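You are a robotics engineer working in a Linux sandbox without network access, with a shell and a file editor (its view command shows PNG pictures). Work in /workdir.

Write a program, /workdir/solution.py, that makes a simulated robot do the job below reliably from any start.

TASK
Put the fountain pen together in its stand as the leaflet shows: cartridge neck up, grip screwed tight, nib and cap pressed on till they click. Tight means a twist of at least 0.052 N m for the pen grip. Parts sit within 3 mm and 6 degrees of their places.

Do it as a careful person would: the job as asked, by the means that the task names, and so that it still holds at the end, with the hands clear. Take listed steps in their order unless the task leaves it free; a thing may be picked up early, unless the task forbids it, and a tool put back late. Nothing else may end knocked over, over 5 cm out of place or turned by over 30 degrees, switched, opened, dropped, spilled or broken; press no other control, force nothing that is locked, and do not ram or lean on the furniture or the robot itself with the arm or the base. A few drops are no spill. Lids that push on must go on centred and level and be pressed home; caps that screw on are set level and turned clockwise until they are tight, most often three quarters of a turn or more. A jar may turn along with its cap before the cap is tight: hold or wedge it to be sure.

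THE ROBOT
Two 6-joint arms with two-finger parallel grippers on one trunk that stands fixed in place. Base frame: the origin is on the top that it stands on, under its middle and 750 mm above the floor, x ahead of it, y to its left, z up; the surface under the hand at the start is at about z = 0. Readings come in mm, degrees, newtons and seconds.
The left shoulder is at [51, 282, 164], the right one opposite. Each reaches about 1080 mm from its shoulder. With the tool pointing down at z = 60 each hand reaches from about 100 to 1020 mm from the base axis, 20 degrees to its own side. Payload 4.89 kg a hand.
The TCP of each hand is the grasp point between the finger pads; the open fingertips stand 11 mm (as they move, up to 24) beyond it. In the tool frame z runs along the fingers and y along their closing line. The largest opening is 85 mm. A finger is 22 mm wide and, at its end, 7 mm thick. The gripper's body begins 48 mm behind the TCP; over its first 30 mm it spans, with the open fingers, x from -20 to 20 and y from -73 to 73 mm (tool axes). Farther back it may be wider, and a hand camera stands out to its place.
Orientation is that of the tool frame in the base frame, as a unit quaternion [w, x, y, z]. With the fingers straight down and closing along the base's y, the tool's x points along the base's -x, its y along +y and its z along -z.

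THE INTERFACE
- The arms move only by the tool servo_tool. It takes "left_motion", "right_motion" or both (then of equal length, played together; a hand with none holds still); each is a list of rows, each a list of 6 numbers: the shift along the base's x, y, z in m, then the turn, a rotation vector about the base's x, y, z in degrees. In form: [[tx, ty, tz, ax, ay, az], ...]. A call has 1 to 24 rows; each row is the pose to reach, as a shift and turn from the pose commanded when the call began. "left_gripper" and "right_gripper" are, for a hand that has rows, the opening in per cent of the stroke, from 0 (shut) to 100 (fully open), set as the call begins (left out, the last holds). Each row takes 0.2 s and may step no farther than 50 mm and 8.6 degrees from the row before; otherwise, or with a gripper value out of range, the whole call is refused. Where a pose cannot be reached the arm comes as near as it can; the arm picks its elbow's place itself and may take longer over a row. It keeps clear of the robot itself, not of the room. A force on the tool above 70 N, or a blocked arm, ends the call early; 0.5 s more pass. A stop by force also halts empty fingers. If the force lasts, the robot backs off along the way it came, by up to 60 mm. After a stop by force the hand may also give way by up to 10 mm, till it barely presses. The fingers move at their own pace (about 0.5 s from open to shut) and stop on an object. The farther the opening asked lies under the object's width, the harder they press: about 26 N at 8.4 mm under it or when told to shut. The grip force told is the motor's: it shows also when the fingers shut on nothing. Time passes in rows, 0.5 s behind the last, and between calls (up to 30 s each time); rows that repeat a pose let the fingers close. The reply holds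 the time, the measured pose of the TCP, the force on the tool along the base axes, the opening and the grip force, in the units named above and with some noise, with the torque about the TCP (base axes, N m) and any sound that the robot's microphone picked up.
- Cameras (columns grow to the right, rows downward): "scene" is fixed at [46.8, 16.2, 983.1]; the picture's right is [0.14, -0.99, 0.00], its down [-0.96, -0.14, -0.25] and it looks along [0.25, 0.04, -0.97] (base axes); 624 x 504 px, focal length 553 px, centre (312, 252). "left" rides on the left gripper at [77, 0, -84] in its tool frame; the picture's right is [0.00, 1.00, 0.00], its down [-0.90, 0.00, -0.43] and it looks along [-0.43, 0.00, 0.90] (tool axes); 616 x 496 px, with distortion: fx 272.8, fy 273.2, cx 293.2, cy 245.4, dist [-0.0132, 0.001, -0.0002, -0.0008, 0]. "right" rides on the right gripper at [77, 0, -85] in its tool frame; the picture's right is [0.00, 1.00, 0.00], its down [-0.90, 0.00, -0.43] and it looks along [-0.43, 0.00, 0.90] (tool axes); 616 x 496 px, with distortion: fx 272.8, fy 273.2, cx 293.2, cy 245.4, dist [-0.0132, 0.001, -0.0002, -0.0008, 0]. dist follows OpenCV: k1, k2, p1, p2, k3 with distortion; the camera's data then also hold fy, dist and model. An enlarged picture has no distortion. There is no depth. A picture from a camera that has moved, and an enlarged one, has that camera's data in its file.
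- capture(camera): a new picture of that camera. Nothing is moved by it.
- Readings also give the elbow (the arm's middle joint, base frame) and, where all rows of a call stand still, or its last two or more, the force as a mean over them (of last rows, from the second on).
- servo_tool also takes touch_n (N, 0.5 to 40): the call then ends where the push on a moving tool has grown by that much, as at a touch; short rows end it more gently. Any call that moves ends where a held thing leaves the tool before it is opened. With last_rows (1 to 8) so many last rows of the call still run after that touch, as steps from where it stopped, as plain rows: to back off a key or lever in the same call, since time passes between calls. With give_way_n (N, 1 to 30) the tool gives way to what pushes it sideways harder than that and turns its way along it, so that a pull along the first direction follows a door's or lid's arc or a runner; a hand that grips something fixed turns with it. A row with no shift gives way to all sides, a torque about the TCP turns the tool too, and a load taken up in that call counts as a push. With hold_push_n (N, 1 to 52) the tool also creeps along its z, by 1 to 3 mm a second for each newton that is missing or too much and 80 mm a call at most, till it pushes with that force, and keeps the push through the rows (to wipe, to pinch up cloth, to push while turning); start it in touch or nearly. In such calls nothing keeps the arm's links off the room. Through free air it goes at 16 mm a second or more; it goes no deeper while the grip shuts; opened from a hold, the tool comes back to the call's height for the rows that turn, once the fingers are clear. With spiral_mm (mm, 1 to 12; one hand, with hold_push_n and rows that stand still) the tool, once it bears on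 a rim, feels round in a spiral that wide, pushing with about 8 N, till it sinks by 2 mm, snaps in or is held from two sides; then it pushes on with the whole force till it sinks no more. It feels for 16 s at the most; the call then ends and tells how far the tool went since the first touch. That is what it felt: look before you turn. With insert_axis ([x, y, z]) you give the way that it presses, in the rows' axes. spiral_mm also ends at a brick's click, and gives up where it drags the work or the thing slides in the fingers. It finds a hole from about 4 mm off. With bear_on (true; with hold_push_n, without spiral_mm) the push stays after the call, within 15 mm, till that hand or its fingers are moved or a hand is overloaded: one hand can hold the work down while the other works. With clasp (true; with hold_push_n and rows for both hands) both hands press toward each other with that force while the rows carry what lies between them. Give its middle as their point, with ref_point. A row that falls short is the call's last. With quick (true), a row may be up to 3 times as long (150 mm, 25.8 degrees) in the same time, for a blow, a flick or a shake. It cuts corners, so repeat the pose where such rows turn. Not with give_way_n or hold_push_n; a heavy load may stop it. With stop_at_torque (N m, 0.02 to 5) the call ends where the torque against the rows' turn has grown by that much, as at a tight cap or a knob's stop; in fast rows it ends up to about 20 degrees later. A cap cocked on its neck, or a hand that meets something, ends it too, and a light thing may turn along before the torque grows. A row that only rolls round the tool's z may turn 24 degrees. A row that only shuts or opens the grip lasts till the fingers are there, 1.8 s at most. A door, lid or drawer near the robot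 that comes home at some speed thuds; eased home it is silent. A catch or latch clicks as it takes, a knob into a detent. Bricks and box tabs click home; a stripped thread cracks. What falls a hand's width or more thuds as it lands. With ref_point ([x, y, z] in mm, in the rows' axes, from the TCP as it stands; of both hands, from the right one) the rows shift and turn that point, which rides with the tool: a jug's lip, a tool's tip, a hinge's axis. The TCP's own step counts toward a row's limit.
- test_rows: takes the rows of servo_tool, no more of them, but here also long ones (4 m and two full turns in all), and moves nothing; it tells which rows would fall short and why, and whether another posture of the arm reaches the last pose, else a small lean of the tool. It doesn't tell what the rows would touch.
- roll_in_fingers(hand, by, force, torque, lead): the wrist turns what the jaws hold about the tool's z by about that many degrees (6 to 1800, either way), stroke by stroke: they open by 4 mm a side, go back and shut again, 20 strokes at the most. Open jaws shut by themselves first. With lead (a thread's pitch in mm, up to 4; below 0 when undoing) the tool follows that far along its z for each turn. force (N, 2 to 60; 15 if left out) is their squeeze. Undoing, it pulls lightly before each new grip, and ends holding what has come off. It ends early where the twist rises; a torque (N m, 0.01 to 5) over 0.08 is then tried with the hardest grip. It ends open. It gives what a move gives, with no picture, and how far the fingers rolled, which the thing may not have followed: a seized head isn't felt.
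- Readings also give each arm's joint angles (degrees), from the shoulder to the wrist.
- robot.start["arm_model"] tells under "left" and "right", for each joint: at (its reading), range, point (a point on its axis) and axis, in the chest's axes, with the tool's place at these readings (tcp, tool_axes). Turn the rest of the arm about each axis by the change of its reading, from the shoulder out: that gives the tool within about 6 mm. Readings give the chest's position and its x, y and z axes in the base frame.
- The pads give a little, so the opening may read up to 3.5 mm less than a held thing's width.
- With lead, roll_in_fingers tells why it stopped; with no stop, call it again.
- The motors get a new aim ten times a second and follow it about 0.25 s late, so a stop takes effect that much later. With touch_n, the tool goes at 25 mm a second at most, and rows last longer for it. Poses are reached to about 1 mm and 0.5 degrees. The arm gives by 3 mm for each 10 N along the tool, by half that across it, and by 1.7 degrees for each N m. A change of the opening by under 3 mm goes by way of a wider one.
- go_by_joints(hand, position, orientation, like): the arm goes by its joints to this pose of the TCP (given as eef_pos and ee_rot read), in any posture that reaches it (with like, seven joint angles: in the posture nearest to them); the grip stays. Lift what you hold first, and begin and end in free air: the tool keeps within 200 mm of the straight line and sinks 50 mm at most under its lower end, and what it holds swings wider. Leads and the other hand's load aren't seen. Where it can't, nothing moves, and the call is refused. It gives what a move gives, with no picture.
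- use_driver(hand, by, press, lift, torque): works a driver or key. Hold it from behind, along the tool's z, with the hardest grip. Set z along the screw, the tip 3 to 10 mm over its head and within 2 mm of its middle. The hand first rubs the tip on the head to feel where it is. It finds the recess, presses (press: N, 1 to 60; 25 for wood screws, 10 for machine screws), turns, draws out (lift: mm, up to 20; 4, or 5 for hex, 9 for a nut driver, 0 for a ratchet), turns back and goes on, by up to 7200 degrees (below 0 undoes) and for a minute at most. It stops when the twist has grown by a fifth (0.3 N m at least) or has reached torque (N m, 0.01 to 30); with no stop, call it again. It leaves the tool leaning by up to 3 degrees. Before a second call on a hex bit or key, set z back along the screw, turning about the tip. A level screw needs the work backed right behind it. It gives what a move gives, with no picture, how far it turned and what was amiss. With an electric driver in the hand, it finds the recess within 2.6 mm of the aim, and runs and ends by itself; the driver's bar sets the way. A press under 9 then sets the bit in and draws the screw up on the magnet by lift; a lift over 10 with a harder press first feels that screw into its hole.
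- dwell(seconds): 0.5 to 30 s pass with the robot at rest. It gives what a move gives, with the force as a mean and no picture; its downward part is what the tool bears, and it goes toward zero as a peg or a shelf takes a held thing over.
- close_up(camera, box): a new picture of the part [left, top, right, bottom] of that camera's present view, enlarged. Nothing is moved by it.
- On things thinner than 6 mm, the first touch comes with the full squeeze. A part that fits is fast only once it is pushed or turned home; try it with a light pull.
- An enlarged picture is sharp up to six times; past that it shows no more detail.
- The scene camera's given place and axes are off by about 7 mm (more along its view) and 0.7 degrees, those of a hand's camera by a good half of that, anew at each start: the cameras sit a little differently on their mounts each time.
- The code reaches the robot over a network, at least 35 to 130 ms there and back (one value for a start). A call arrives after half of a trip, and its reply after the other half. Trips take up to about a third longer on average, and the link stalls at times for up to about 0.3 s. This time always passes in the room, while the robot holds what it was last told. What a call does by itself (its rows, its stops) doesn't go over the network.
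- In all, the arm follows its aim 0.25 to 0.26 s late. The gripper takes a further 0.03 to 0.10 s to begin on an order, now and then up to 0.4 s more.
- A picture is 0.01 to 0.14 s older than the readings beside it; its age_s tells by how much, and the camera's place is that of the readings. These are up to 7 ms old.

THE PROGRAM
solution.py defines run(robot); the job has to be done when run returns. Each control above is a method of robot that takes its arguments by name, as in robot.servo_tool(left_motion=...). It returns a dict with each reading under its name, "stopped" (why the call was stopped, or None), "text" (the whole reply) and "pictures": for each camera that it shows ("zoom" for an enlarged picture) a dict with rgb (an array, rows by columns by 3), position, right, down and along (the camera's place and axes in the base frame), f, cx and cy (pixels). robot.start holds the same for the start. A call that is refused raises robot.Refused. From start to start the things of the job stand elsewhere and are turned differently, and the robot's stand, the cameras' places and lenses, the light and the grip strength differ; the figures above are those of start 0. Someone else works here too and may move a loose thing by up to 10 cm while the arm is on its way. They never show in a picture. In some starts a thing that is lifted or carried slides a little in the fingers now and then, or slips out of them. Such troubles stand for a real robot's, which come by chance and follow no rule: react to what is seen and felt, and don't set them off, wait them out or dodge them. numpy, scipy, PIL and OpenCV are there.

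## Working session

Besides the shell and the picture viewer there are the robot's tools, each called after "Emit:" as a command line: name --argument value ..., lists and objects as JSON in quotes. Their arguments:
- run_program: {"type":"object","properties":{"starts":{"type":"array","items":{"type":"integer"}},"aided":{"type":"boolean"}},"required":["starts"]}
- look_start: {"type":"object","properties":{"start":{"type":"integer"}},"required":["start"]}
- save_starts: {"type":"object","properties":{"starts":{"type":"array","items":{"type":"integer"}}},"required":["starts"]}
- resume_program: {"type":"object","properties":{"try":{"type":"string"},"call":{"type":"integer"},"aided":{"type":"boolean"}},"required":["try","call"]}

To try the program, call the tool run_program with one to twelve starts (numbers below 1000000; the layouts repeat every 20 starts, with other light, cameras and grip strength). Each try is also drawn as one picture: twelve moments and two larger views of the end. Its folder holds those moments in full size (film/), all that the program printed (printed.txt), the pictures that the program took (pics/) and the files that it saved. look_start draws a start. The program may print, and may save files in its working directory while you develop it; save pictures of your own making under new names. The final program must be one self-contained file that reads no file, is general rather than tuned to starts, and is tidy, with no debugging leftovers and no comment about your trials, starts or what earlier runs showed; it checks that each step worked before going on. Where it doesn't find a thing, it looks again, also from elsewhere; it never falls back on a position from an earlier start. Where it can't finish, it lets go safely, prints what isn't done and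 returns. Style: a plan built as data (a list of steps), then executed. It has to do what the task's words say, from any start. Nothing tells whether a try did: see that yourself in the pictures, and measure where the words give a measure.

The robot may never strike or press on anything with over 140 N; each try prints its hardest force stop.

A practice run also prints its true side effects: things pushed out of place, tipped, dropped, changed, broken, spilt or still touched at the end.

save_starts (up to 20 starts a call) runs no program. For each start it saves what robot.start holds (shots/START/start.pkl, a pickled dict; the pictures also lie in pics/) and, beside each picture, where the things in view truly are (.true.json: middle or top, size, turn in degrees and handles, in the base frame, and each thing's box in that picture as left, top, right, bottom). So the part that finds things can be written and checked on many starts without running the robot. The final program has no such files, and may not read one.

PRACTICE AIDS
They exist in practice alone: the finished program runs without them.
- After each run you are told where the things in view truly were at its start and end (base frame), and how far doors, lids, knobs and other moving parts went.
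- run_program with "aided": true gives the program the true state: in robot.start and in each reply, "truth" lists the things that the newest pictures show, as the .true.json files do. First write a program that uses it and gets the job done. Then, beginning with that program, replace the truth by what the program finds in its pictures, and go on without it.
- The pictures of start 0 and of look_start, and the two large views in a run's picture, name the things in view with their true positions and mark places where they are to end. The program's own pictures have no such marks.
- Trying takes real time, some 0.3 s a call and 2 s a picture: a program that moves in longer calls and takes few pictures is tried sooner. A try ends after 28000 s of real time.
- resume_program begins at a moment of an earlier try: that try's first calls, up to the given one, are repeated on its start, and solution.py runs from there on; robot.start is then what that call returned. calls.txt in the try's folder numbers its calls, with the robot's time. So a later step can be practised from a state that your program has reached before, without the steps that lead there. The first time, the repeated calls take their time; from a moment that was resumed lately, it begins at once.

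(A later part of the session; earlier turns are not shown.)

```bash
cd /workdir; wc -l src/*.py; cat src/00_head.py src/10_arm.py
```

```text
   60 src/00_head.py
  201 src/10_arm.py
   50 src/20_view.py
  202 src/30_fit.py
   63 src/40_things.py
  130 src/45_survey.py
  122 src/50_robot.py
   70 src/60_bench.py
  492 src/70_job.py
 1390 total
"""Puts the fountain pen together in its stand.

The hand cameras find the stand, the rack, the parts and the leaflet, and are calibrated on the
stand's outline.  PLAN lists the leaflet's steps; each is carried out by whichever arm has room for
it, checked by sight and feel, and tried again if it did not work.
Lengths are in mm, angles in degrees, places in the base frame.
"""
import copy
import itertools
from dataclasses import dataclass, field

import cv2
import numpy as np
from scipy.optimize import least_squares
from scipy.spatial.transform import Rotation

HANDS = ("left", "right")
UP = np.array([0.0, 0.0, 1.0])


class Trouble(Exception):
    """A step did not work; the message says what was seen or felt."""


def unit(v):
    v = np.asarray(v, float)
    return v / np.maximum(np.linalg.norm(v, axis=-1, keepdims=True), 1e-9)


def wrap(angle, period=360.0):
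    return (angle + period / 2) % period - period / 2


def heading(angle):
    """The level unit vector(s) at this angle from the base's x."""
    a = np.radians(angle)
    return np.stack([np.cos(a), np.sin(a), np.zeros_like(a)], axis=-1)


def bearing(v):
    return float(np.degrees(np.arctan2(v[1], v[0])))


def turn(vector):
    """The rotation matrix of a rotation vector."""
    return Rotation.from_rotvec(vector, degrees=True).as_matrix()


def turn_between(start, end):
    """The rotation vector that takes the axes `start` to the axes `end`."""
    return Rotation.from_matrix(end @ start.T).as_rotvec(degrees=True)


def angle_between(a, b):
    return float(np.degrees(np.arccos(np.clip(unit(a) @ unit(b), -1, 1))))


def level_distance(a, b):
    return float(np.hypot(a[0] - b[0], a[1] - b[1]))


# ---------------------------------------------------------------- the arms and the room they need

SIDE = {"left": 1.0, "right": -1.0}
UPPER_ARM, FOREARM, WRIST_LINK, HAND_LENGTH, WRIST_OFFSET = 425.0, 392.0, 100.0, 242.0, 134.0
ROLL_LIMIT = 171.0
HIGH = 430.0                                 # the TCP's height where it is over everything on the table
PARKING = ((0, 330), (30, 330), (60, 330), (90, 430), (120, 500))  # swing and reach on the way aside
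TIP = 23.5                                   # how far nearly shut fingertips stand beyond the TCP
CAMERA_PLACE = np.array([77.0, 0.0, -84.0])  # in the tool frame, as drawn
CAMERA_AXES = turn([0, -25.5, 0]) @ np.array([[0.0, -1, 0], [1, 0, 0], [0, 0, 1]])
TRUNK = [((0, 0, 0), (0, 0, 40), 54), ((-85, 0, 90), (52, 0, 90), 30), ((0, 0, 90), (-150, 0, 900), 19)]


def shoulder_of(hand):
    return np.array([60.0, 420.0 * SIDE[hand], 164.0])


def arm_plane(hand, tcp, axis):
    """For TCP places and tool z axes: the arm's outward and sideways directions, the direction
    of its wrist link, and the wrist's distance along the outward direction."""
    side = SIDE[hand]
    wrist = tcp - HAND_LENGTH * axis - shoulder_of(hand)
    reach = np.sqrt(np.maximum(wrist[..., 0] ** 2 + wrist[..., 1] ** 2 - WRIST_OFFSET ** 2, 0))
    swing = side * np.degrees(np.arctan2(side * wrist[..., 1], wrist[..., 0]) + np.arctan2(WRIST_OFFSET, reach))
    outward, sideways = heading(swing), heading(swing + 90 * side)
    return outward, sideways, unit(side * np.cross(axis, sideways)), reach


def tool_axes(hand, tcp, axis, roll):
    """The tool's axes (as columns) when the last joint stands at `roll`."""
    link = arm_plane(hand, tcp, axis)[2]
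    roll = np.radians(roll)[..., None]
    x = -link * np.cos(roll) + np.cross(axis, link) * np.sin(roll)
    return np.stack([x, np.cross(axis, x), axis], axis=-1)


def roll_of(hand, tcp, axes):
    link = arm_plane(hand, tcp, axes[..., 2])[2]
    x = axes[..., 0]
    return np.degrees(np.arctan2(np.sum(x * np.cross(axes[..., 2], link), -1), -np.sum(x * link, -1)))


def pointing_down(yaw):
    """Tool axes with the fingers straight down and the camera looking toward `yaw`."""
    return np.column_stack([-heading(yaw), heading(yaw + 90), -UP])


def swung_out(hand, swing, reach):
    """A pose high over the table, with the arm swung out to its own side by this angle."""
    side = SIDE[hand]
    tcp = (shoulder_of(hand) * [1, 1, 0] + reach * heading(side * swing)
           - WRIST_OFFSET * heading(side * (swing + 90)) + HIGH * UP)
    return tcp, tool_axes(hand, tcp, -UP, np.array(0.0))


def arm_links(hand, tcp, axis):
    """The links as capsules (from, to, radius), and whether the joints allow each pose."""
    outward, sideways, link, reach = arm_plane(hand, tcp, axis)
    shoulder = np.broadcast_to(shoulder_of(hand), tcp.shape)
    wrist = tcp - HAND_LENGTH * axis
    pivot = wrist - WRIST_LINK * link
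    out, up = np.sum((pivot - shoulder) * outward, -1), pivot[..., 2] - shoulder[..., 2]
    span = np.hypot(out, up)
    lift = np.arctan2(out, up) - np.arccos(np.clip(
        (UPPER_ARM ** 2 + span ** 2 - FOREARM ** 2) / (2 * UPPER_ARM * span), -1, 1))
    elbow = shoulder + UPPER_ARM * (np.sin(lift)[..., None] * outward + np.cos(lift)[..., None] * UP)
    allowed = (reach > 40) & (span > 135) & (span < 800) & (lift > np.radians(-90)) & (outward[..., 0] > -0.95)
    return allowed, [
        (shoulder * [1, 1, 0], shoulder, 70), (shoulder, shoulder - 150 * sideways, 64),
        (shoulder - 138 * sideways, elbow - 138 * sideways, 56), (elbow - 150 * sideways, elbow, 64),
        (elbow - 7 * sideways, pivot + 127 * sideways, 44), (pivot + 150 * sideways, pivot, 46),
        (pivot - 20 * link, wrist, 46), (wrist - 20 * axis, tcp - 100 * axis, 46)]


def hand_balls(opening):
    """The fingers, their links and the camera, as balls (x, y, z, radius) in the tool frame."""
    half, tip = opening / 2, TIP - 12.5 * (opening / 85) ** 2
    balls = [(77, 0, -96, 34), (45, 0, -105, 26)] + [(0, y, -72, 25) for y in (-48, -24, 0, 24, 48)]
    for side in (-1, 1):
        balls += [(x, side * (half + 3.5), tip - z, 3.5) for x in (-8, 0, 8) for z in (3.5, 10)]
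        balls += [(x, side * (half + 7), tip - z, 7) for x in (-5, 5) for z in (18, 28)]
        balls += [(0, side * (half + 13), tip - 44, 15), (0, side * (0.6 * half + 33), -42, 19)]
    return np.array(balls, float)


def beads(start, end, radius, count=10):
    """A capsule as a row of balls."""
    return np.column_stack([np.linspace(start, end, count), np.full(count, radius)])


def in_gripper(points, opening):
    """Whether points in the tool frame lie in the fingers or the gripper's body, or next to the pads."""
    x, y, z = np.moveaxis(np.abs(points) * [1, 1, 0] + points * [0, 0, 1], -1, 0)
    back = TIP + 1 - z
    finger = (back > 0) & (x < np.where(back < 30, 12, 20)) & (y > opening / 2 - 0.5) & (y < opening / 2 + 9 + 0.8 * back)
    return (z > -75) & (finger | (z < -40) & (x < 30) & (y < 73))


def to_capsule(points, start, end, radius):
    start, along = np.asarray(start, float), np.subtract(end, start, dtype=float)
    start, along = start[..., None, :], along[..., None, :]
    t = np.clip(np.sum((points - start) * along, -1) / np.sum(along * along, -1), 0, 1)
    return np.linalg.norm(points - start - t[..., None] * along, axis=-1) - radius


def capsule(start, end, radius):
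    """Obstacles are functions that give the distance of points from them."""
    return lambda points: to_capsule(points, start, end, radius)


def cylinder(foot, axis, length, radius):
    def distance(points):
        along = (points - foot) @ axis
        return np.maximum.reduce([np.linalg.norm(points - foot - along[..., None] * axis, axis=-1) - radius,
                                  -along, along - length])
    return distance


def block(centre, yaw, length, width, top, lean=0.0):
    """A block on the table; its near long side may lean back."""
    def distance(points):
        along, across = (points - centre) @ heading(yaw), (points - centre) @ heading(yaw + 90)
        front = -(across + width / 2) * np.cos(np.radians(lean)) + points[..., 2] * np.sin(np.radians(lean))
        return np.maximum.reduce([abs(along) - length / 2, front, across - width / 2, points[..., 2] - top])
    return distance


def clearance(hand, tcp, axes, opening, obstacles, load=None):
    """For each pose, the least gap between arm, hand and load and the robot, table and obstacles."""
    allowed, links = arm_links(hand, tcp, axes[..., 2])
    balls = hand_balls(opening) if load is None else np.vstack([hand_balls(opening), load])
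    points = [tcp[:, None] + np.einsum("nij,kj->nki", axes, balls[:, :3])]
    radii = [balls[:, 3]]
    for (start, end, radius), count in zip(links[:2:-1], (5, 3, 4, 8, 3)):
        points.append(start[:, None] + np.linspace(0, 1, count)[:, None] * (end - start)[:, None])
        radii.append(np.full(count, radius))
    points, radii = np.concatenate(points, axis=1), np.concatenate(radii)
    gaps = np.minimum.reduce([points[..., 2] + 8] + [obstacle(points) for obstacle in obstacles]
                             + [to_capsule(points, *part) for part in TRUNK]) - radii
    outer = len(balls) + 8
    own = np.minimum.reduce([to_capsule(points[:, :outer], *link) for link in links[:3]]) - radii[:outer]
    forearm = to_capsule(points[:, :len(balls)], *links[4]) - radii[:len(balls)]
    gap = np.minimum.reduce([gaps.min(1), own.min(1), forearm.min(1)])
    return np.where(allowed & (abs(roll_of(hand, tcp, axes)) <= ROLL_LIMIT + 2), gap, -99.0)


def sweep(hand, start, end, step=40.0):
    """Poses on the straight way between two poses (TCP, axes), at most a row's length apart."""
    (p0, r0), (p1, r1) = start, end
    a, b = roll_of(hand, p0, r0), roll_of(hand, p1, r1)
    count = max(1, int(np.ceil(max(np.linalg.norm(p1 - p0) / step, abs(b - a) / 8))))
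    while True:
        t = np.linspace(0, 1, count + 1)
        tcp = p0 + t[:, None] * (p1 - p0)
        axes = tool_axes(hand, tcp, unit(r0[:, 2] + t[:, None] * (r1[:, 2] - r0[:, 2])), a + t * (b - a))
        steps = Rotation.from_matrix(axes[1:] @ axes[:-1].transpose(0, 2, 1)).magnitude()
        if np.degrees(steps.max()) < 8 or count > 150:
            return tcp, axes
        count += 1 + count // 8


def find_route(hand, start, end, gap_at):
    """The poses of a clear way from start to end, or None.  `gap_at` gives the clearance of poses.
    The way goes straight if it can, else over and around, and never comes closer than its ends do."""
    (p0, r0), (p1, r1) = start, end
    end_gaps = gap_at(np.array([p0, p1]), np.array([r0, r1]))
    rolls = roll_of(hand, p0, r0), roll_of(hand, p1, r1)

    def between(place, share):
        axis = unit(r0[:, 2] + share * (r1[:, 2] - r0[:, 2]))
        return place, tool_axes(hand, place, axis, np.array(rolls[0] + share * (rolls[1] - rolls[0])))

    def is_clear(a, b):
        tcp, axes = sweep(hand, a, b, step=10.0)
        needed = np.minimum.reduce([np.full(len(tcp), 14.0)] + [
            gap - 1.5 + 0.1 * np.linalg.norm(tcp - p, axis=1) for gap, p in zip(end_gaps, (p0, p1))])
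        return bool(np.all(gap_at(tcp, axes) >= needed))

    routes = [[start, end]]
    for rise in (0, 30, 70, 120, 180, 260):
        z = max(p0[2], p1[2]) + rise
        over = [(np.array([p[0], p[1], z]), r) for p, r in (start, end)]
        routes.append([start, *over, end])
        for x, y in itertools.product((190, 260, 330), (-260, -130, 0, 130, 260)):
            place = np.array([x, y, z], float)
            routes.append([start, over[0], between(place, 0.5), over[1], end])
            routes.append([start, over[0], between(place, 0), between(place, 1), over[1], end])
    routes.sort(key=lambda way: 25 * len(way) + sum(np.linalg.norm(b[0] - a[0]) for a, b in zip(way, way[1:])))
    known = {}
    for way in routes:
        for a, b in zip(way, way[1:]):
            key = np.round(np.r_[a[0], a[1].ravel(), b[0], b[1].ravel()], 2).tobytes()
            if key not in known:
                known[key] = is_clear(a, b)
            if not known[key]:
                break
        else:
            return way
    return None
```

```bash
cd /workdir; cat src/20_view.py src/30_fit.py src/40_things.py
```

```text
# ---------------------------------------------------------------- pictures

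@dataclass
class Mount:
    """How a camera truly sits, against its given place: shift and turn in its own axes."""
    error: np.ndarray = field(default_factory=lambda: np.zeros(6))
    offset: np.ndarray = field(default_factory=lambda: np.zeros(3))  # of its given place from the TCP readings
    calibrated: bool = False


class View:
    """A picture without distortion, with the geometry to go between it and the room."""

    def __init__(self, picture, mount, pose=None, covers=()):
        self.rgb, self.mount, self.pose, self.covers = picture["rgb"], mount, pose, list(covers)
        self.f, self.centre = picture["f"], np.array([picture["cx"], picture["cy"]]) - 0.5
        self.given_place = np.array(picture["position"], float)
        self.given_axes = Rotation.from_matrix(
            np.column_stack([picture["right"], picture["down"], picture["along"]])).as_matrix()
        self.size, self.fields = np.array(self.rgb.shape[1::-1]), {}

    def camera(self, error=None):
        error = self.mount.error if error is None else error
        return self.given_place - self.mount.offset + self.given_axes @ error[:3], self.given_axes @ turn(error[3:])

    @property
    def eye(self):
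        return self.camera()[0]

    def project(self, points, error=None):
        place, axes = self.camera(error)
        local = (np.asarray(points, float) - place) @ axes
        return self.centre + self.f * local[..., :2] / np.maximum(local[..., 2:], 1.0)

    def rays(self, pixels):
        flat = (np.asarray(pixels, float) - self.centre) / self.f
        return np.concatenate([flat, np.ones_like(flat[..., :1])], axis=-1) @ self.camera()[1].T

    def at_height(self, pixels, z):
        rays = self.rays(pixels)
        return self.eye + rays * ((z - self.eye[2]) / np.minimum(rays[..., 2:], -1e-3))

    def shows(self, pixels, margin=2):
        return np.all((pixels >= margin) & (pixels <= self.size - 1 - margin), axis=-1)

    def pixels_per_mm(self, point):
        place, axes = self.camera()
        return self.f / max(float((point - place) @ axes[:, 2]), 1.0)


# ---------------------------------------------------------------- fitting known shapes to edges

@dataclass(frozen=True, eq=False)
class Shape:
    """A round or hexagonal body on its own z axis, foot at z = 0."""
    profile: tuple          # (height, radius) from foot to top; for a hexagon, half the width over flats
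    rims: tuple = ()        # (height, radius) of edges that run round it
    bores: tuple = ()       # (height, radius) of round openings
    flanks: tuple = ()      # height ranges whose outline stands out
    lines: tuple = ()       # straight edges, as pairs of points
    hexagon: bool = False

    @property
    def length(self):
        return self.profile[-1][0]

    def radius_at(self, height):
        return np.interp(height, *zip(*self.profile))

    def contains(self, points, skin=0.25):
        if self.hexagon:
            radius = np.abs(points @ heading(np.array([0.0, 60.0, 120.0])).T).max(-1)
        else:
            radius = np.hypot(points[..., 0], points[..., 1])
        z = points[..., 2]
        return (z > skin) & (z < self.length - skin) & (radius < self.radius_at(z) - skin)

    def contour(self, eye):
        """Points and directions of the edges seen from `eye`, all in the shape's own frame."""
        points, directions, lines = [], [], list(self.lines)
        corners = heading(30.0 + 60 * np.arange(7)) / np.cos(np.pi / 6)
        for height, radius in self.bores + (() if self.hexagon else self.rims):
            angles = np.linspace(0, 360, int(14 + 4 * radius), endpoint=False)
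            points.append(radius * heading(angles) + height * UP)
            directions.append(heading(angles + 90))
        if self.hexagon:
            lines += [(r * a + h * UP, r * b + h * UP) for h, r in self.rims for a, b in zip(corners, corners[1:])]
        for low, high in self.flanks:
            r0, r1 = self.radius_at(low), self.radius_at(high)
            if self.hexagon:
                sides = corners[:6]
            else:
                cosine = (r0 + (r1 - r0) / (high - low) * (eye[2] - low)) / max(np.hypot(*eye[:2]), 1e-6)
                spread = np.degrees(np.arccos(cosine)) if abs(cosine) < 0.9 else None
                sides = [] if spread is None else heading(bearing(eye) + np.array([spread, -spread]))
            lines += [(r0 * side + low * UP, r1 * side + high * UP) for side in sides]
        for start, end in np.array(lines, float):
            count = int(np.clip(np.linalg.norm(end - start) / 1.5, 6, 20))
            points.append(start + np.linspace(0.1, 0.9, count)[:, None] * (end - start))
            directions.append(np.tile(unit(end - start), (count, 1)))
        points, directions = np.vstack(points), np.vstack(directions)
        seen = ~hidden_by(self.contains, points, eye)
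        return points[seen], directions[seen]


def hidden_by(contains, points, eye):
    """Whether the way from each point to the eye leads through a body."""
    steps = np.r_[0:10:0.5, 10:90:1.5, 90:330:3]
    return contains(points[:, None] + steps[:, None] * unit(eye - points)[:, None]).any(1)


@dataclass
class Fit:
    values: np.ndarray
    support: float          # the share of the contour that lies on edges in the pictures
    origin: np.ndarray
    axes: np.ndarray


EDGE = 0.012                # the least step in log colour per pixel that counts as an edge


def edge_field(view, blur):
    """The picture's colour gradients as a structure tensor (xx, xy, yy)."""
    if blur not in view.fields:
        rgb = view.rgb.astype(np.float32)
        level = np.log(cv2.GaussianBlur(rgb, (0, 0), blur) + 0.2 * float(np.median(rgb)) + 2)
        channels = level @ np.array([[0.33, 1.1, -0.9], [0.34, 0, 1.8], [0.33, -1.1, -0.9]], np.float32)
        gy, gx = (g * (0.5 + blur) / 1.7 for g in np.gradient(channels, axis=(0, 1)))
        view.fields[blur] = np.dstack([(gx * gx).sum(2), (gx * gy).sum(2), (gy * gy).sum(2)])
    return view.fields[blur]


def sample(image, pixels):
    """An image's values at pixel places (an array with two leading dimensions); 0 outside it."""
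    pixels = pixels.astype(np.float32)
    return np.concatenate([cv2.remap(image, part[..., 0], part[..., 1], cv2.INTER_LINEAR)
                           for part in np.array_split(pixels, 1 + len(pixels) // 30000)])


def edge_strength(view, blur, pixels, normals):
    """How much more the colour changes across the contour than along it."""
    xx, xy, yy = np.moveaxis(sample(edge_field(view, blur), pixels), -1, 0)
    nx, ny = normals[..., 0], normals[..., 1]
    across = xx * nx * nx + 2 * xy * nx * ny + yy * ny * ny
    return np.sqrt(np.maximum(across - 2 * (xx + yy - across), 0))


def visible_contour(view, shape, origin, axes, covers):
    """The contour's points in the shape's frame, with their pixels and normals in the picture."""
    local, directions = shape.contour((view.eye - origin) @ axes)
    points = origin + local @ axes.T
    pixels = view.project(points)
    along = view.project(points + 0.2 * directions @ axes.T) - pixels
    keep = view.shows(pixels, 6) & (np.linalg.norm(along, axis=1) > 0.02 * view.pixels_per_mm(origin))
    for cover in [*view.covers, *covers]:
        keep &= ~hidden_by(cover, points, view.eye)
    return local[keep], pixels[keep], unit(along[keep]) @ np.array([[0.0, 1], [-1, 0]])


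def search(view, shape, placement, candidates, covers=(), cost=0.0):
    """Of the candidate values, those at which the shape's contour lies best on edges."""
    local, _, normals = visible_contour(view, shape, *placement(np.median(candidates, axis=0)), covers)
    if len(local) < 12:
        return np.median(candidates, axis=0)
    origins, axes = placement(candidates)
    pixels = view.project(origins[:, None] + np.einsum("nij,kj->nki", axes, local))
    strength = edge_strength(view, 2.2, pixels, normals)
    return candidates[np.argmax((strength / (strength + 2 * EDGE)).mean(1) - cost)]


def refine(views, shape, placement, start, spread, covers=(), reaches=(6, 3, 2), calibrate=False):
    """Moves the shape until its contour lies on the nearest edges.  `placement` turns values into an
    origin and axes; `spread` is how far each value may be expected to move.  With `calibrate` the
    views' camera mount is fitted as well."""
    mount, count = views[0].mount, len(start)
    prior, spread = np.array(start, float), np.array(spread, float)
    if calibrate:
        prior, spread = np.r_[prior, mount.error], np.r_[spread, 4, 4, 4, 0.5, 0.5, 0.5]
    values, support = prior, 0.0
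    for reach in reaches:
        found, total = [], 0
        for view in views:
            local, pixels, normals = visible_contour(view, shape, *placement(values[:count]), covers)
            if len(local) < 8:
                continue
            offsets = np.arange(-reach - 1, reach + 1.1, 0.25)
            strength = edge_strength(view, 1.2, pixels[:, None] + offsets[:, None] * normals[:, None], normals[:, None])
            best = np.argmax(strength * np.exp(-0.5 * (offsets / reach) ** 2) * peaks(strength), axis=1)
            good = (best > 0) & (strength[np.arange(len(best)), best] > EDGE)
            found.append((view, local[good], (pixels + offsets[best, None] * normals)[good], normals[good]))
            total += len(local)

        def misses(trial):
            origin, axes = placement(trial[:count])
            return np.concatenate([np.zeros(0)] + [
                np.sum((v.project(origin + p @ axes.T, trial[count:] if calibrate else None) - at) * n, 1)
                for v, p, at, n in found])

        if len(misses(values)) < 10:
            return Fit(values[:count], 0.0, *placement(values[:count]))
        for _ in range(3):
            weights = 1 / np.sqrt(1 + (misses(values) / (0.35 * reach)) ** 2)
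            values = least_squares(lambda trial: np.r_[weights * misses(trial), 2 * (trial - prior) / spread],
                                   values, x_scale=spread, method="lm", max_nfev=40).x
        if calibrate:
            mount.error = values[count:]
        tolerance = max(1.6, 0.2 * views[0].pixels_per_mm(placement(values[:count])[0]))
        support = float(np.sum(abs(misses(values)) < tolerance)) / total
    return Fit(values[:count], support, *placement(values[:count]))


def peaks(profiles):
    """Marks the local maxima along each row."""
    marks = np.zeros(profiles.shape, bool)
    marks[:, 1:-1] = (profiles[:, 1:-1] >= profiles[:, :-2]) & (profiles[:, 1:-1] > profiles[:, 2:])
    return marks


def grid(*ranges):
    return np.stack(np.meshgrid(*ranges, indexing="ij"), axis=-1).reshape(-1, len(ranges))


def around(middle, reach, step):
    return middle + step * np.arange(-round(reach / step), round(reach / step) + 1)


def standing(z):
    """The placement of an upright thing with its foot at height z, from (x, y, yaw)."""
    def placement(values):
        x, y, yaw = np.moveaxis(np.asarray(values, float), -1, 0)
        up = np.broadcast_to(UP, heading(yaw).shape)
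        return np.stack([x, y, z + 0 * x], axis=-1), np.stack([heading(yaw), heading(yaw + 90), up], axis=-1)
    return placement



def near(origin, axes):
    """The placement of a thing near this pose, from a shift and a turn about its foot in its own axes."""
    def placement(values):
        return origin + values[..., :3] @ axes.T, axes @ turn(values[..., 3:])
    return placement


def body(contains, origin, axes):
    """A cover: a function that tells which points of the room lie in a body at this pose."""
    return lambda points: contains((points - origin) @ axes)


def below(z):
    return lambda points: points[..., 2] < z

# ---------------------------------------------------------------- the things of the job

STAND_TOP, RACK_TOP, RACK_LENGTH, RACK_WIDTH = 30.0, 20.0, 230.0, 60.0
LEAFLET_WIDTH, LEAFLET_DEPTH, LEAFLET_TOP, LEAFLET_LEAN = 420.0, 193.0, 265.0, 27.0
LEAFLET_STANDS = ((-154, 196), (-53, 166), (48, 166), (150, 164), (-159, 23), (-56, 23), (47, 33), (149, 63))


def outline(*corners):
    return tuple(zip(corners, corners[1:] + corners[:1]))


STAND = Shape(((0, 41.85), (29.5, 41.85)), rims=((29.5, 41.85),), hexagon=True)
RACK = Shape(((0, 0), (RACK_TOP, 0)), lines=outline(*[
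    (u * RACK_LENGTH / 2, v * RACK_WIDTH / 2, RACK_TOP) for u, v in ((1, 1), (-1, 1), (-1, -1), (1, -1))]))


@dataclass(frozen=True, eq=False)
class Part:
    name: str
    shape: Shape
    radius: float       # of the room it takes
    width: float        # between the pads
    hold: float         # the TCP's height over its foot when it is held
    slot: float         # its place along the rack
    rack_z: float       # its foot's height in the rack,
    entry_z: float      # where it enters the stand or pen,
    seat_z: float       # and in the finished pen


BARREL = Part(
    "barrel", radius=8.7, width=15.0, hold=69.0, slot=-90, rack_z=5, entry_z=30, seat_z=5,
    shape=Shape(((0, 7.45), (66, 7.45)), rims=((0.3, 7.4), (65.7, 7.4)), bores=((66, 5.5),), flanks=((0, 66),),
                hexagon=True))
CARTRIDGE = Part(
    "cartridge", radius=3.6, width=7.2, hold=76.0, slot=45, rack_z=5, entry_z=71, seat_z=9,
    shape=Shape(((0, 3.55), (64, 3.55), (68, 2.2), (72, 2.2)), rims=((0, 3.55), (64, 3.55), (72, 2.2)),
                flanks=((0, 32), (32, 64), (68, 72))))
GRIP = Part(
    "grip", radius=7.5, width=12.0, hold=42.0, slot=-45, rack_z=13, entry_z=81, seat_z=64,
    shape=Shape(((0, 4.8), (6.7, 4.8), (6.8, 7.4), (11, 7.4), (11.1, 5.7), (28, 5.7), (30, 5.9), (37, 5.9)),
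                rims=((8, 7.4), (10.6, 7.4), (37, 5.9)), bores=((37, 3.3),), flanks=((7, 11), (12, 37))))
NIB = Part(
    "nib", radius=4.5, width=9.1, hold=37.5, slot=90, rack_z=8, entry_z=101, seat_z=89,
    shape=Shape(((0, 2.9), (11.9, 2.9), (12, 4.45), (21, 4.45), (21.1, 2.7), (30, 2.5), (35, 0.5), (40, 0.1)),
                rims=((0, 2.9), (12.2, 4.45), (20.7, 4.45)), flanks=((0, 11.9), (12, 21)),
                lines=outline((2.9, -0.8, 22), (3.75, -0.8, 29.7), (0, -0.7, 40), (-3.75, -0.8, 29.7), (-2.9, -0.8, 22))[:4]))
CAP = Part(
    "cap", radius=10.6, width=17.3, hold=60.0, slot=0, rack_z=20, entry_z=101, seat_z=75,
    shape=Shape(((0, 8.55), (58.8, 8.55), (61, 6.95)), flanks=((0, 58.8),),
                rims=((0, 8.55), (2, 8.6), (5.1, 8.6), (58.8, 8.55), (61, 6.95)),
                lines=tuple(((x, -10.0, 20), (x, -10.0, 56)) for x in (-2.1, 2.1))))
PARTS = (BARREL, CARTRIDGE, GRIP, NIB, CAP)


def leaflet_points(values, across, slant):
    """Places on the leaflet's leaning board, for leaflets at (x, y, yaw)."""
    origin, axes = standing(0)(values)
    lean = np.radians(LEAFLET_LEAN)
    local = np.column_stack([across, slant * np.sin(lean) - LEAFLET_DEPTH / 2, slant * np.cos(lean)])
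    return origin[..., None, :] + np.einsum("...ij,kj->...ki", axes, local)
```

```bash
cd /workdir; cat src/45_survey.py src/50_robot.py src/60_bench.py
```

```text
# ---------------------------------------------------------------- finding things on the table

CELL = 3.0
TABLE_X, TABLE_Y = np.arange(-60, 520, CELL), np.arange(-480, 480, CELL)
TABLE = grid(TABLE_X, TABLE_Y, [0.0]).reshape(len(TABLE_X), len(TABLE_Y), 3)
SEEN, GREEN, ORANGE, DARK = range(4)


class Overview:
    """A wide picture as maps of how green, orange and dark it is against the table.
    `balls` (x, y, z, radius) mark where the robot itself is in the picture."""

    def __init__(self, view, balls):
        self.view, seen = view, np.ones(view.rgb.shape[:2], np.uint8)
        place, axes = view.camera()
        for ball in balls[(balls[:, :3] - place) @ axes[:, 2] > balls[:, 3] + 5]:
            rim = ball[:3] + (ball[3] + 3) * heading(np.arange(0, 360, 30.0)) @ facing(ball[:3] - place).T
            self.fill(seen, rim)
        level = np.log(cv2.GaussianBlur(view.rgb.astype(np.float32), (0, 0), 0.8) + 6)
        pixels = view.project(TABLE[50:130:3, 80:240:3])
        red, green, blue = np.moveaxis(level - np.median(
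            sample(level, pixels)[sample(seen, pixels) > 0] if sample(seen, pixels).any() else level[0], axis=0), -1, 0)
        light = (red + green + blue) / 3
        around_it = cv2.morphologyEx(light, cv2.MORPH_CLOSE, cv2.getStructuringElement(cv2.MORPH_ELLIPSE, (25, 25)))
        self.maps = np.dstack([np.ones_like(light), np.clip(green - (red + blue) / 2, -0.04, 0.2),
                               np.clip(red - blue, -0.1, 0.45), np.clip(around_it - light, 0, 1)]) * seen[..., None]

    def fill(self, image, points):
        pixels = np.clip(self.view.project(points), -3000, 3000).astype(np.int32)
        cv2.fillConvexPoly(image, cv2.convexHull(pixels), (0,) * 4)

    def without(self, bodies):
        """A copy that is blind to these convex bodies, each given by points round it."""
        other = copy.copy(self)
        other.maps = self.maps.copy()
        for body in bodies:
            self.fill(other.maps, body)
        return other

    def at(self, points):
        return sample(self.maps, self.view.project(points))


def facing(direction):
    """Axes whose z runs along this direction."""
    z = unit(direction)
    x = unit(np.cross(z, heading(0.0) if abs(z[2]) > 0.7 else UP))
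    return np.column_stack([x, np.cross(z, x), z])


def contrast(overviews, channel, z, inside, outside):
    """For each cell of the table: how much stronger a tint is under one mask than under another."""
    maps = sum(overview.at(TABLE + z * UP) for overview in overviews)
    means = [cv2.filter2D(maps[..., channel], -1, mask, borderType=cv2.BORDER_CONSTANT)
             / np.maximum(cv2.filter2D(maps[..., SEEN], -1, mask, borderType=cv2.BORDER_CONSTANT), 0.8 * mask.sum())
             for mask in (inside.astype(np.float32), outside.astype(np.float32))]
    return means[0] - means[1]


def best_cell(scores):
    index = np.unravel_index(np.argmax(scores), scores.shape)
    return TABLE[index][:2], float(scores[index])


def best_view(overviews, x, y):
    """The picture that shows most of this place, from most nearly above."""
    patch = grid(around(x, 45, 15), around(y, 45, 15), [RACK_TOP])[None]
    return max(overviews, key=lambda o: 1000 * o.at(patch)[..., SEEN].mean() - level_distance(o.view.eye, (x, y))).view


def find_leaflet(overviews):
    """The leaflet's (x, y, yaw), from the green stands printed on it."""
    marks = np.array(LEAFLET_STANDS, float)
    offsets = np.array([(-24, 0), (0, 0), (24, 0), (0, -8), (-51, 0), (51, 0), (-30, 72), (30, 72)], float)
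    across, slant = (marks[:, None] + offsets).reshape(-1, 2).T
    weights = np.tile([1, 1, 1, 1, -1, -1, -1, -1], len(marks))

    def best(candidates):
        points = leaflet_points(candidates, across, slant)
        scores = sum(overview.at(points)[..., GREEN] @ weights for overview in overviews)
        return candidates[np.argmax(scores)], scores.max()

    (x, y, yaw), _ = best(grid(np.arange(250, 700, 14.0), np.arange(-400, 450, 18.0), np.arange(-122, -57, 8.0)))
    values, score = best(grid(around(x, 15, 3), around(y, 20, 4), around(yaw, 8, 2)))
    return values if score > 0.5 else None


def find_stand(overviews):
    distance = np.linalg.norm(grid(around(0, 66, CELL), around(0, 66, CELL)), axis=1).reshape(45, 45)
    (x, y), score = best_cell(contrast(overviews, GREEN, STAND_TOP, (distance > 12) & (distance < 41),
                                       (distance > 52) & (distance < 66)))
    if score < 0.05:
        return None
    view = best_view(overviews, x, y)
    rough = search(view, STAND, standing(0), grid(around(x, 9, 1.5), around(y, 9, 1.5), around(0, 30, 3)))
    return refine([view], STAND, standing(0), rough, (5, 5, 8), reaches=(4, 2)).values


def find_rack(overviews, last_yaw=None):
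    offsets = grid(around(0, 135, CELL), around(0, 135, CELL), [0.0]).reshape(91, 91, 3)
    found = []
    for yaw in np.arange(-180, 0, 6.0):
        outside = np.maximum(abs(offsets @ heading(yaw)) - RACK_LENGTH / 2, abs(offsets @ heading(yaw + 90)) - RACK_WIDTH / 2)
        found.append((*best_cell(contrast(overviews, ORANGE, RACK_TOP, outside < 0, (outside > 3) & (outside < 16))), yaw))
    (x, y), score, yaw = max(found, key=lambda item: item[1])
    if score < 0.1:
        return None
    view = best_view(overviews, x, y)
    rough = search(view, RACK, standing(0), grid(around(x, 9, 1.5), around(y, 9, 1.5), around(yaw, 5, 1)))
    x, y, yaw = refine([view], RACK, standing(0), rough, (5, 5, 3), reaches=(4, 2)).values
    if last_yaw is None:
        ends = np.array([[[x, y, z] + BARREL.slot * heading(way) for z in range(35, 70, 5)] for way in (yaw, yaw + 180)])
        last_yaw = yaw + 180 * np.argmin(sum(overview.at(ends)[..., ORANGE].sum(1) for overview in overviews))
    return np.array([x, y, last_yaw + wrap(yaw - last_yaw, 180)])


def find_spots(overviews, heights, count):
    """The places on the table that are darkest at these heights in all the pictures that show them."""
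    seen, dark = np.moveaxis(np.array([
        sum(overview.at(TABLE + z * UP)[..., [SEEN, DARK]] for z in heights) / len(heights)
        for overview in overviews]), -1, 0)
    each = dark / np.maximum(seen, 0.5)
    scores = np.sqrt(each.sum(0) / np.maximum((seen > 0.4).sum(0), 1.6) * np.where(seen > 0.4, each, 1).min(0))
    scores, spots = cv2.GaussianBlur(scores.astype(np.float32), (0, 0), 0.8), []
    while len(spots) < count and scores.max() > 0.16:
        spots.append(best_cell(scores)[0])
        scores[np.linalg.norm(TABLE[..., :2] - spots[-1], axis=-1) < 25] = 0
    return spots



# ---------------------------------------------------------------- moving, feeling, looking

class Link:
    """The robot's controls, with the newest readings and the sounds heard."""

    def __init__(self, robot):
        self.robot, self.readings, self.sounds = robot, dict(robot.start), []

    def call(self, control, **arguments):
        try:
            reply = getattr(self.robot, control)(**arguments)
        except self.robot.Refused as refusal:
            raise Trouble(f"{control} was refused: {refusal}") from refusal
        self.readings.update({name: value for name, value in reply.items() if name != "pictures"})
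        self.sounds += [line for line in reply["text"].splitlines() if line.startswith("heard")]
        return reply

    def picture(self, camera, box):
        return self.call("close_up", camera=camera, box=[float(edge) for edge in box])["pictures"]["zoom"]


class Arm:
    """One arm with its gripper and hand camera."""

    def __init__(self, link, hand):
        self.link, self.hand, self.mount = link, hand, Mount()
        lens = link.robot.start["pictures"][hand]
        self.f, self.centre, self.size = lens["f"], np.array([lens["cx"], lens["cy"]]), np.array(lens["rgb"].shape[1::-1])

    def reading(self, name):
        return np.array(self.link.readings[f"{self.hand}_{name}"], float)

    @property
    def tcp(self):
        return self.reading("eef_pos")

    @property
    def axes(self):
        w, x, y, z = self.reading("ee_rot")
        return Rotation.from_quat([x, y, z, w]).as_matrix()

    @property
    def pose(self):
        return self.tcp, self.axes

    @property
    def opening(self):
        return float(self.reading("gripper_width"))

    def rows_to(self, places, axes):
        tcp, now = self.pose
        return [[*map(float, (place - tcp) / 1000), *map(float, turn_between(now, r))] for place, r in zip(places, axes)]

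    def play(self, rows, opening=None, **options):
        """Runs rows; tells why they were stopped, if they were."""
        if opening is not None:
            options[f"{self.hand}_gripper"] = float(np.clip(opening / 0.85, 0, 100))
        return self.link.call("servo_tool", **{f"{self.hand}_motion": rows}, **options)["stopped"]

    def follow(self, way, step=40.0, opening=None):
        """Goes through these poses on straight ways."""
        legs = [sweep(self.hand, a, b, step) for a, b in zip([self.pose] + way, way)]
        places, axes = (np.concatenate([leg[k][1:] for leg in legs]) for k in (0, 1))
        for first in range(0, len(places), 21):
            rows = self.rows_to(places[first:first + 21], axes[first:first + 21])
            stopped = self.play(rows + rows[-1:], opening)
            if stopped or np.linalg.norm(self.tcp - places[first + len(rows) - 1]) > 8:
                raise Trouble(f"the {self.hand} arm did not get where it was sent ({stopped or 'it fell short'})")

    def shift(self, by, step=40.0, **options):
        """Moves by a vector without turning; tells why it was stopped, if it was."""
        count = int(np.clip(np.ceil(np.linalg.norm(by) / step), 1, 24))
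        return self.play([[*map(float, np.asarray(by) * (i + 1) / count / 1000), 0.0, 0.0, 0.0]
                          for i in range(count)], **options)

    def settle(self, tcp, tolerance=0.45):
        """Nudges the TCP until it reads as at this place; the joints stick, so each stop scatters."""
        for attempt in range(8):
            error = tcp - self.tcp
            if np.hypot(*error[:2]) < tolerance + 0.04 * attempt and abs(error[2]) < 0.9:
                return
            self.shift(error * (0.8 if attempt == 0 else 0.5))

    def roll(self, by, step, **options):
        """Turns about the tool's z, clockwise from above; tells why it was stopped, if it was."""
        count = int(np.ceil(abs(by) / step))
        return self.play([[0.0, 0.0, 0.0, *map(float, self.axes[:, 2] * by * (i + 1) / count)]
                          for i in range(count)], **options)

    def twist(self, count):
        """The mean of some readings of the torque that works against a clockwise turn."""
        readings = []
        for _ in range(count):
            self.link.call("dwell", seconds=0.5)
            readings.append(-self.reading("wrist_torque") @ self.axes[:, 2])
        return float(np.mean(readings))

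    def set_opening(self, opening):
        self.play([[0.0] * 6] * 3, opening)

    def look(self, point=None, radius=None):
        """A picture of what lies within `radius` of `point`, or of the camera's whole field."""
        box = [0, 0, *self.size]
        if point is not None:
            tcp, axes = self.pose
            local = (point - tcp - axes @ CAMERA_PLACE) @ axes @ CAMERA_AXES - self.mount.error[:3]
            depth = max(local[2], 20.0)
            half = self.size / self.size[1] * np.clip(self.f * radius / depth, self.size[1] / 12, self.size[1] / 2)
            middle = np.clip(self.centre + self.f * local[:2] / depth, half, self.size - half)
            box = [*(middle - half), *(middle + half)]
        opening = self.opening
        return View(self.link.picture(self.hand, box), self.mount, self.pose,
                    [body(lambda points: in_gripper(points, opening), *self.pose)])

    def balls(self):
        """The arm and the hand as balls in the base frame."""
        tcp, axes = self.pose
        hand = hand_balls(self.opening)
        return np.vstack([np.column_stack([tcp + hand[:, :3] @ axes.T, hand[:, 3]])]
                         + [beads(*link) for link in arm_links(self.hand, tcp, axes[:, 2])[1]])

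# ---------------------------------------------------------------- what is known of the table

class Bench:
    """Where things were last seen.  Leaflet, stand and rack are (x, y, yaw); parts are (foot, axes)."""

    def __init__(self):
        self.leaflet = self.stand = self.rack = None
        self.racked = [part for part in PARTS if part is not GRIP]
        self.loose = {}     # parts on the table
        self.in_pen = []    # parts that have been put in
        self.done = []      # of those, the ones that are home
        self.stale = True   # whether something has been missed where it was

    def pose_of(self, part):
        if part in self.in_pen:
            return standing(part.seat_z)(self.stand)
        if part in self.racked:
            origin, axes = standing(part.rack_z)(self.rack)
            return origin + part.slot * axes[:, 0], axes
        return self.loose.get(part)

    def placed(self, without=None):
        return [(part, *self.pose_of(part)) for part in PARTS if part is not without and self.pose_of(part) is not None]

    def forget(self, part):
        self.loose.pop(part, None)
        for group in (self.racked, self.in_pen, self.done):
            if part in group:
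                group.remove(part)

    def highest(self):
        """The height of the tallest thing that the hand has to pass over."""
        return max([STAND_TOP, GRIP.shape.length] + [origin[2] + part.shape.length * axes[2, 2]
                                                      for part, origin, axes in self.placed()])

    def obstacles(self, without=()):
        if self.leaflet is None:
            return [block(np.array([500.0, 0, 0]), -90, 1400, 800, LEAFLET_TOP + 10)]
        found = [block(self.leaflet * [1, 1, 0], self.leaflet[2], LEAFLET_WIDTH + 24, LEAFLET_DEPTH + 20,
                       LEAFLET_TOP + 10, LEAFLET_LEAN)]
        if self.rack is not None:
            found.append(block(self.rack * [1, 1, 0], self.rack[2], RACK_LENGTH + 2, RACK_WIDTH + 2, RACK_TOP))
        if self.stand is not None:
            found.append(cylinder(self.stand * [1, 1, 0], UP, STAND_TOP, 48.5))
        return found + [cylinder(origin, axes[:, 2], part.shape.length, part.radius)
                        for part, origin, axes in self.placed() if part not in without]

    def covers(self, without=None):
        """The bodies that may hide a part, the stand or the rack from a camera."""
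        found = [below(-0.3)] + [body(part.shape.contains, origin, axes) for part, origin, axes in self.placed(without)]
        if without in self.racked:
            found.append(below(RACK_TOP - 0.3))
        return found + [below(STAND_TOP - 0.3)] * (without in self.in_pen)

    def leaflet_hull(self):
        board = leaflet_points(self.leaflet, np.array([-1, 1, 1, -1]) * (LEAFLET_WIDTH / 2 + 10), np.array([-8, -8, 305, 305]))
        return np.vstack([board, board * [1, 1, 0]])

    def hulls(self):
        """Points round the stand, the rack and each part whose place is known."""
        def box(origin, axes, length, width, height):
            return origin + grid([-length / 2, length / 2], [-width / 2, width / 2], [0, height]) @ axes.T

        ring = self.stand * [1, 1, 0] + 52 * heading(np.arange(0, 360, 30.0))
        return ([np.vstack([ring, ring + STAND_TOP * UP]),
                 box(*standing(0)(self.rack), RACK_LENGTH + 8, RACK_WIDTH + 8, RACK_TOP)]
                + [box(origin, axes, 2 * part.radius + 6, 2 * part.radius + 6, part.shape.length + 3)
                   for part, origin, axes in self.placed()])
```

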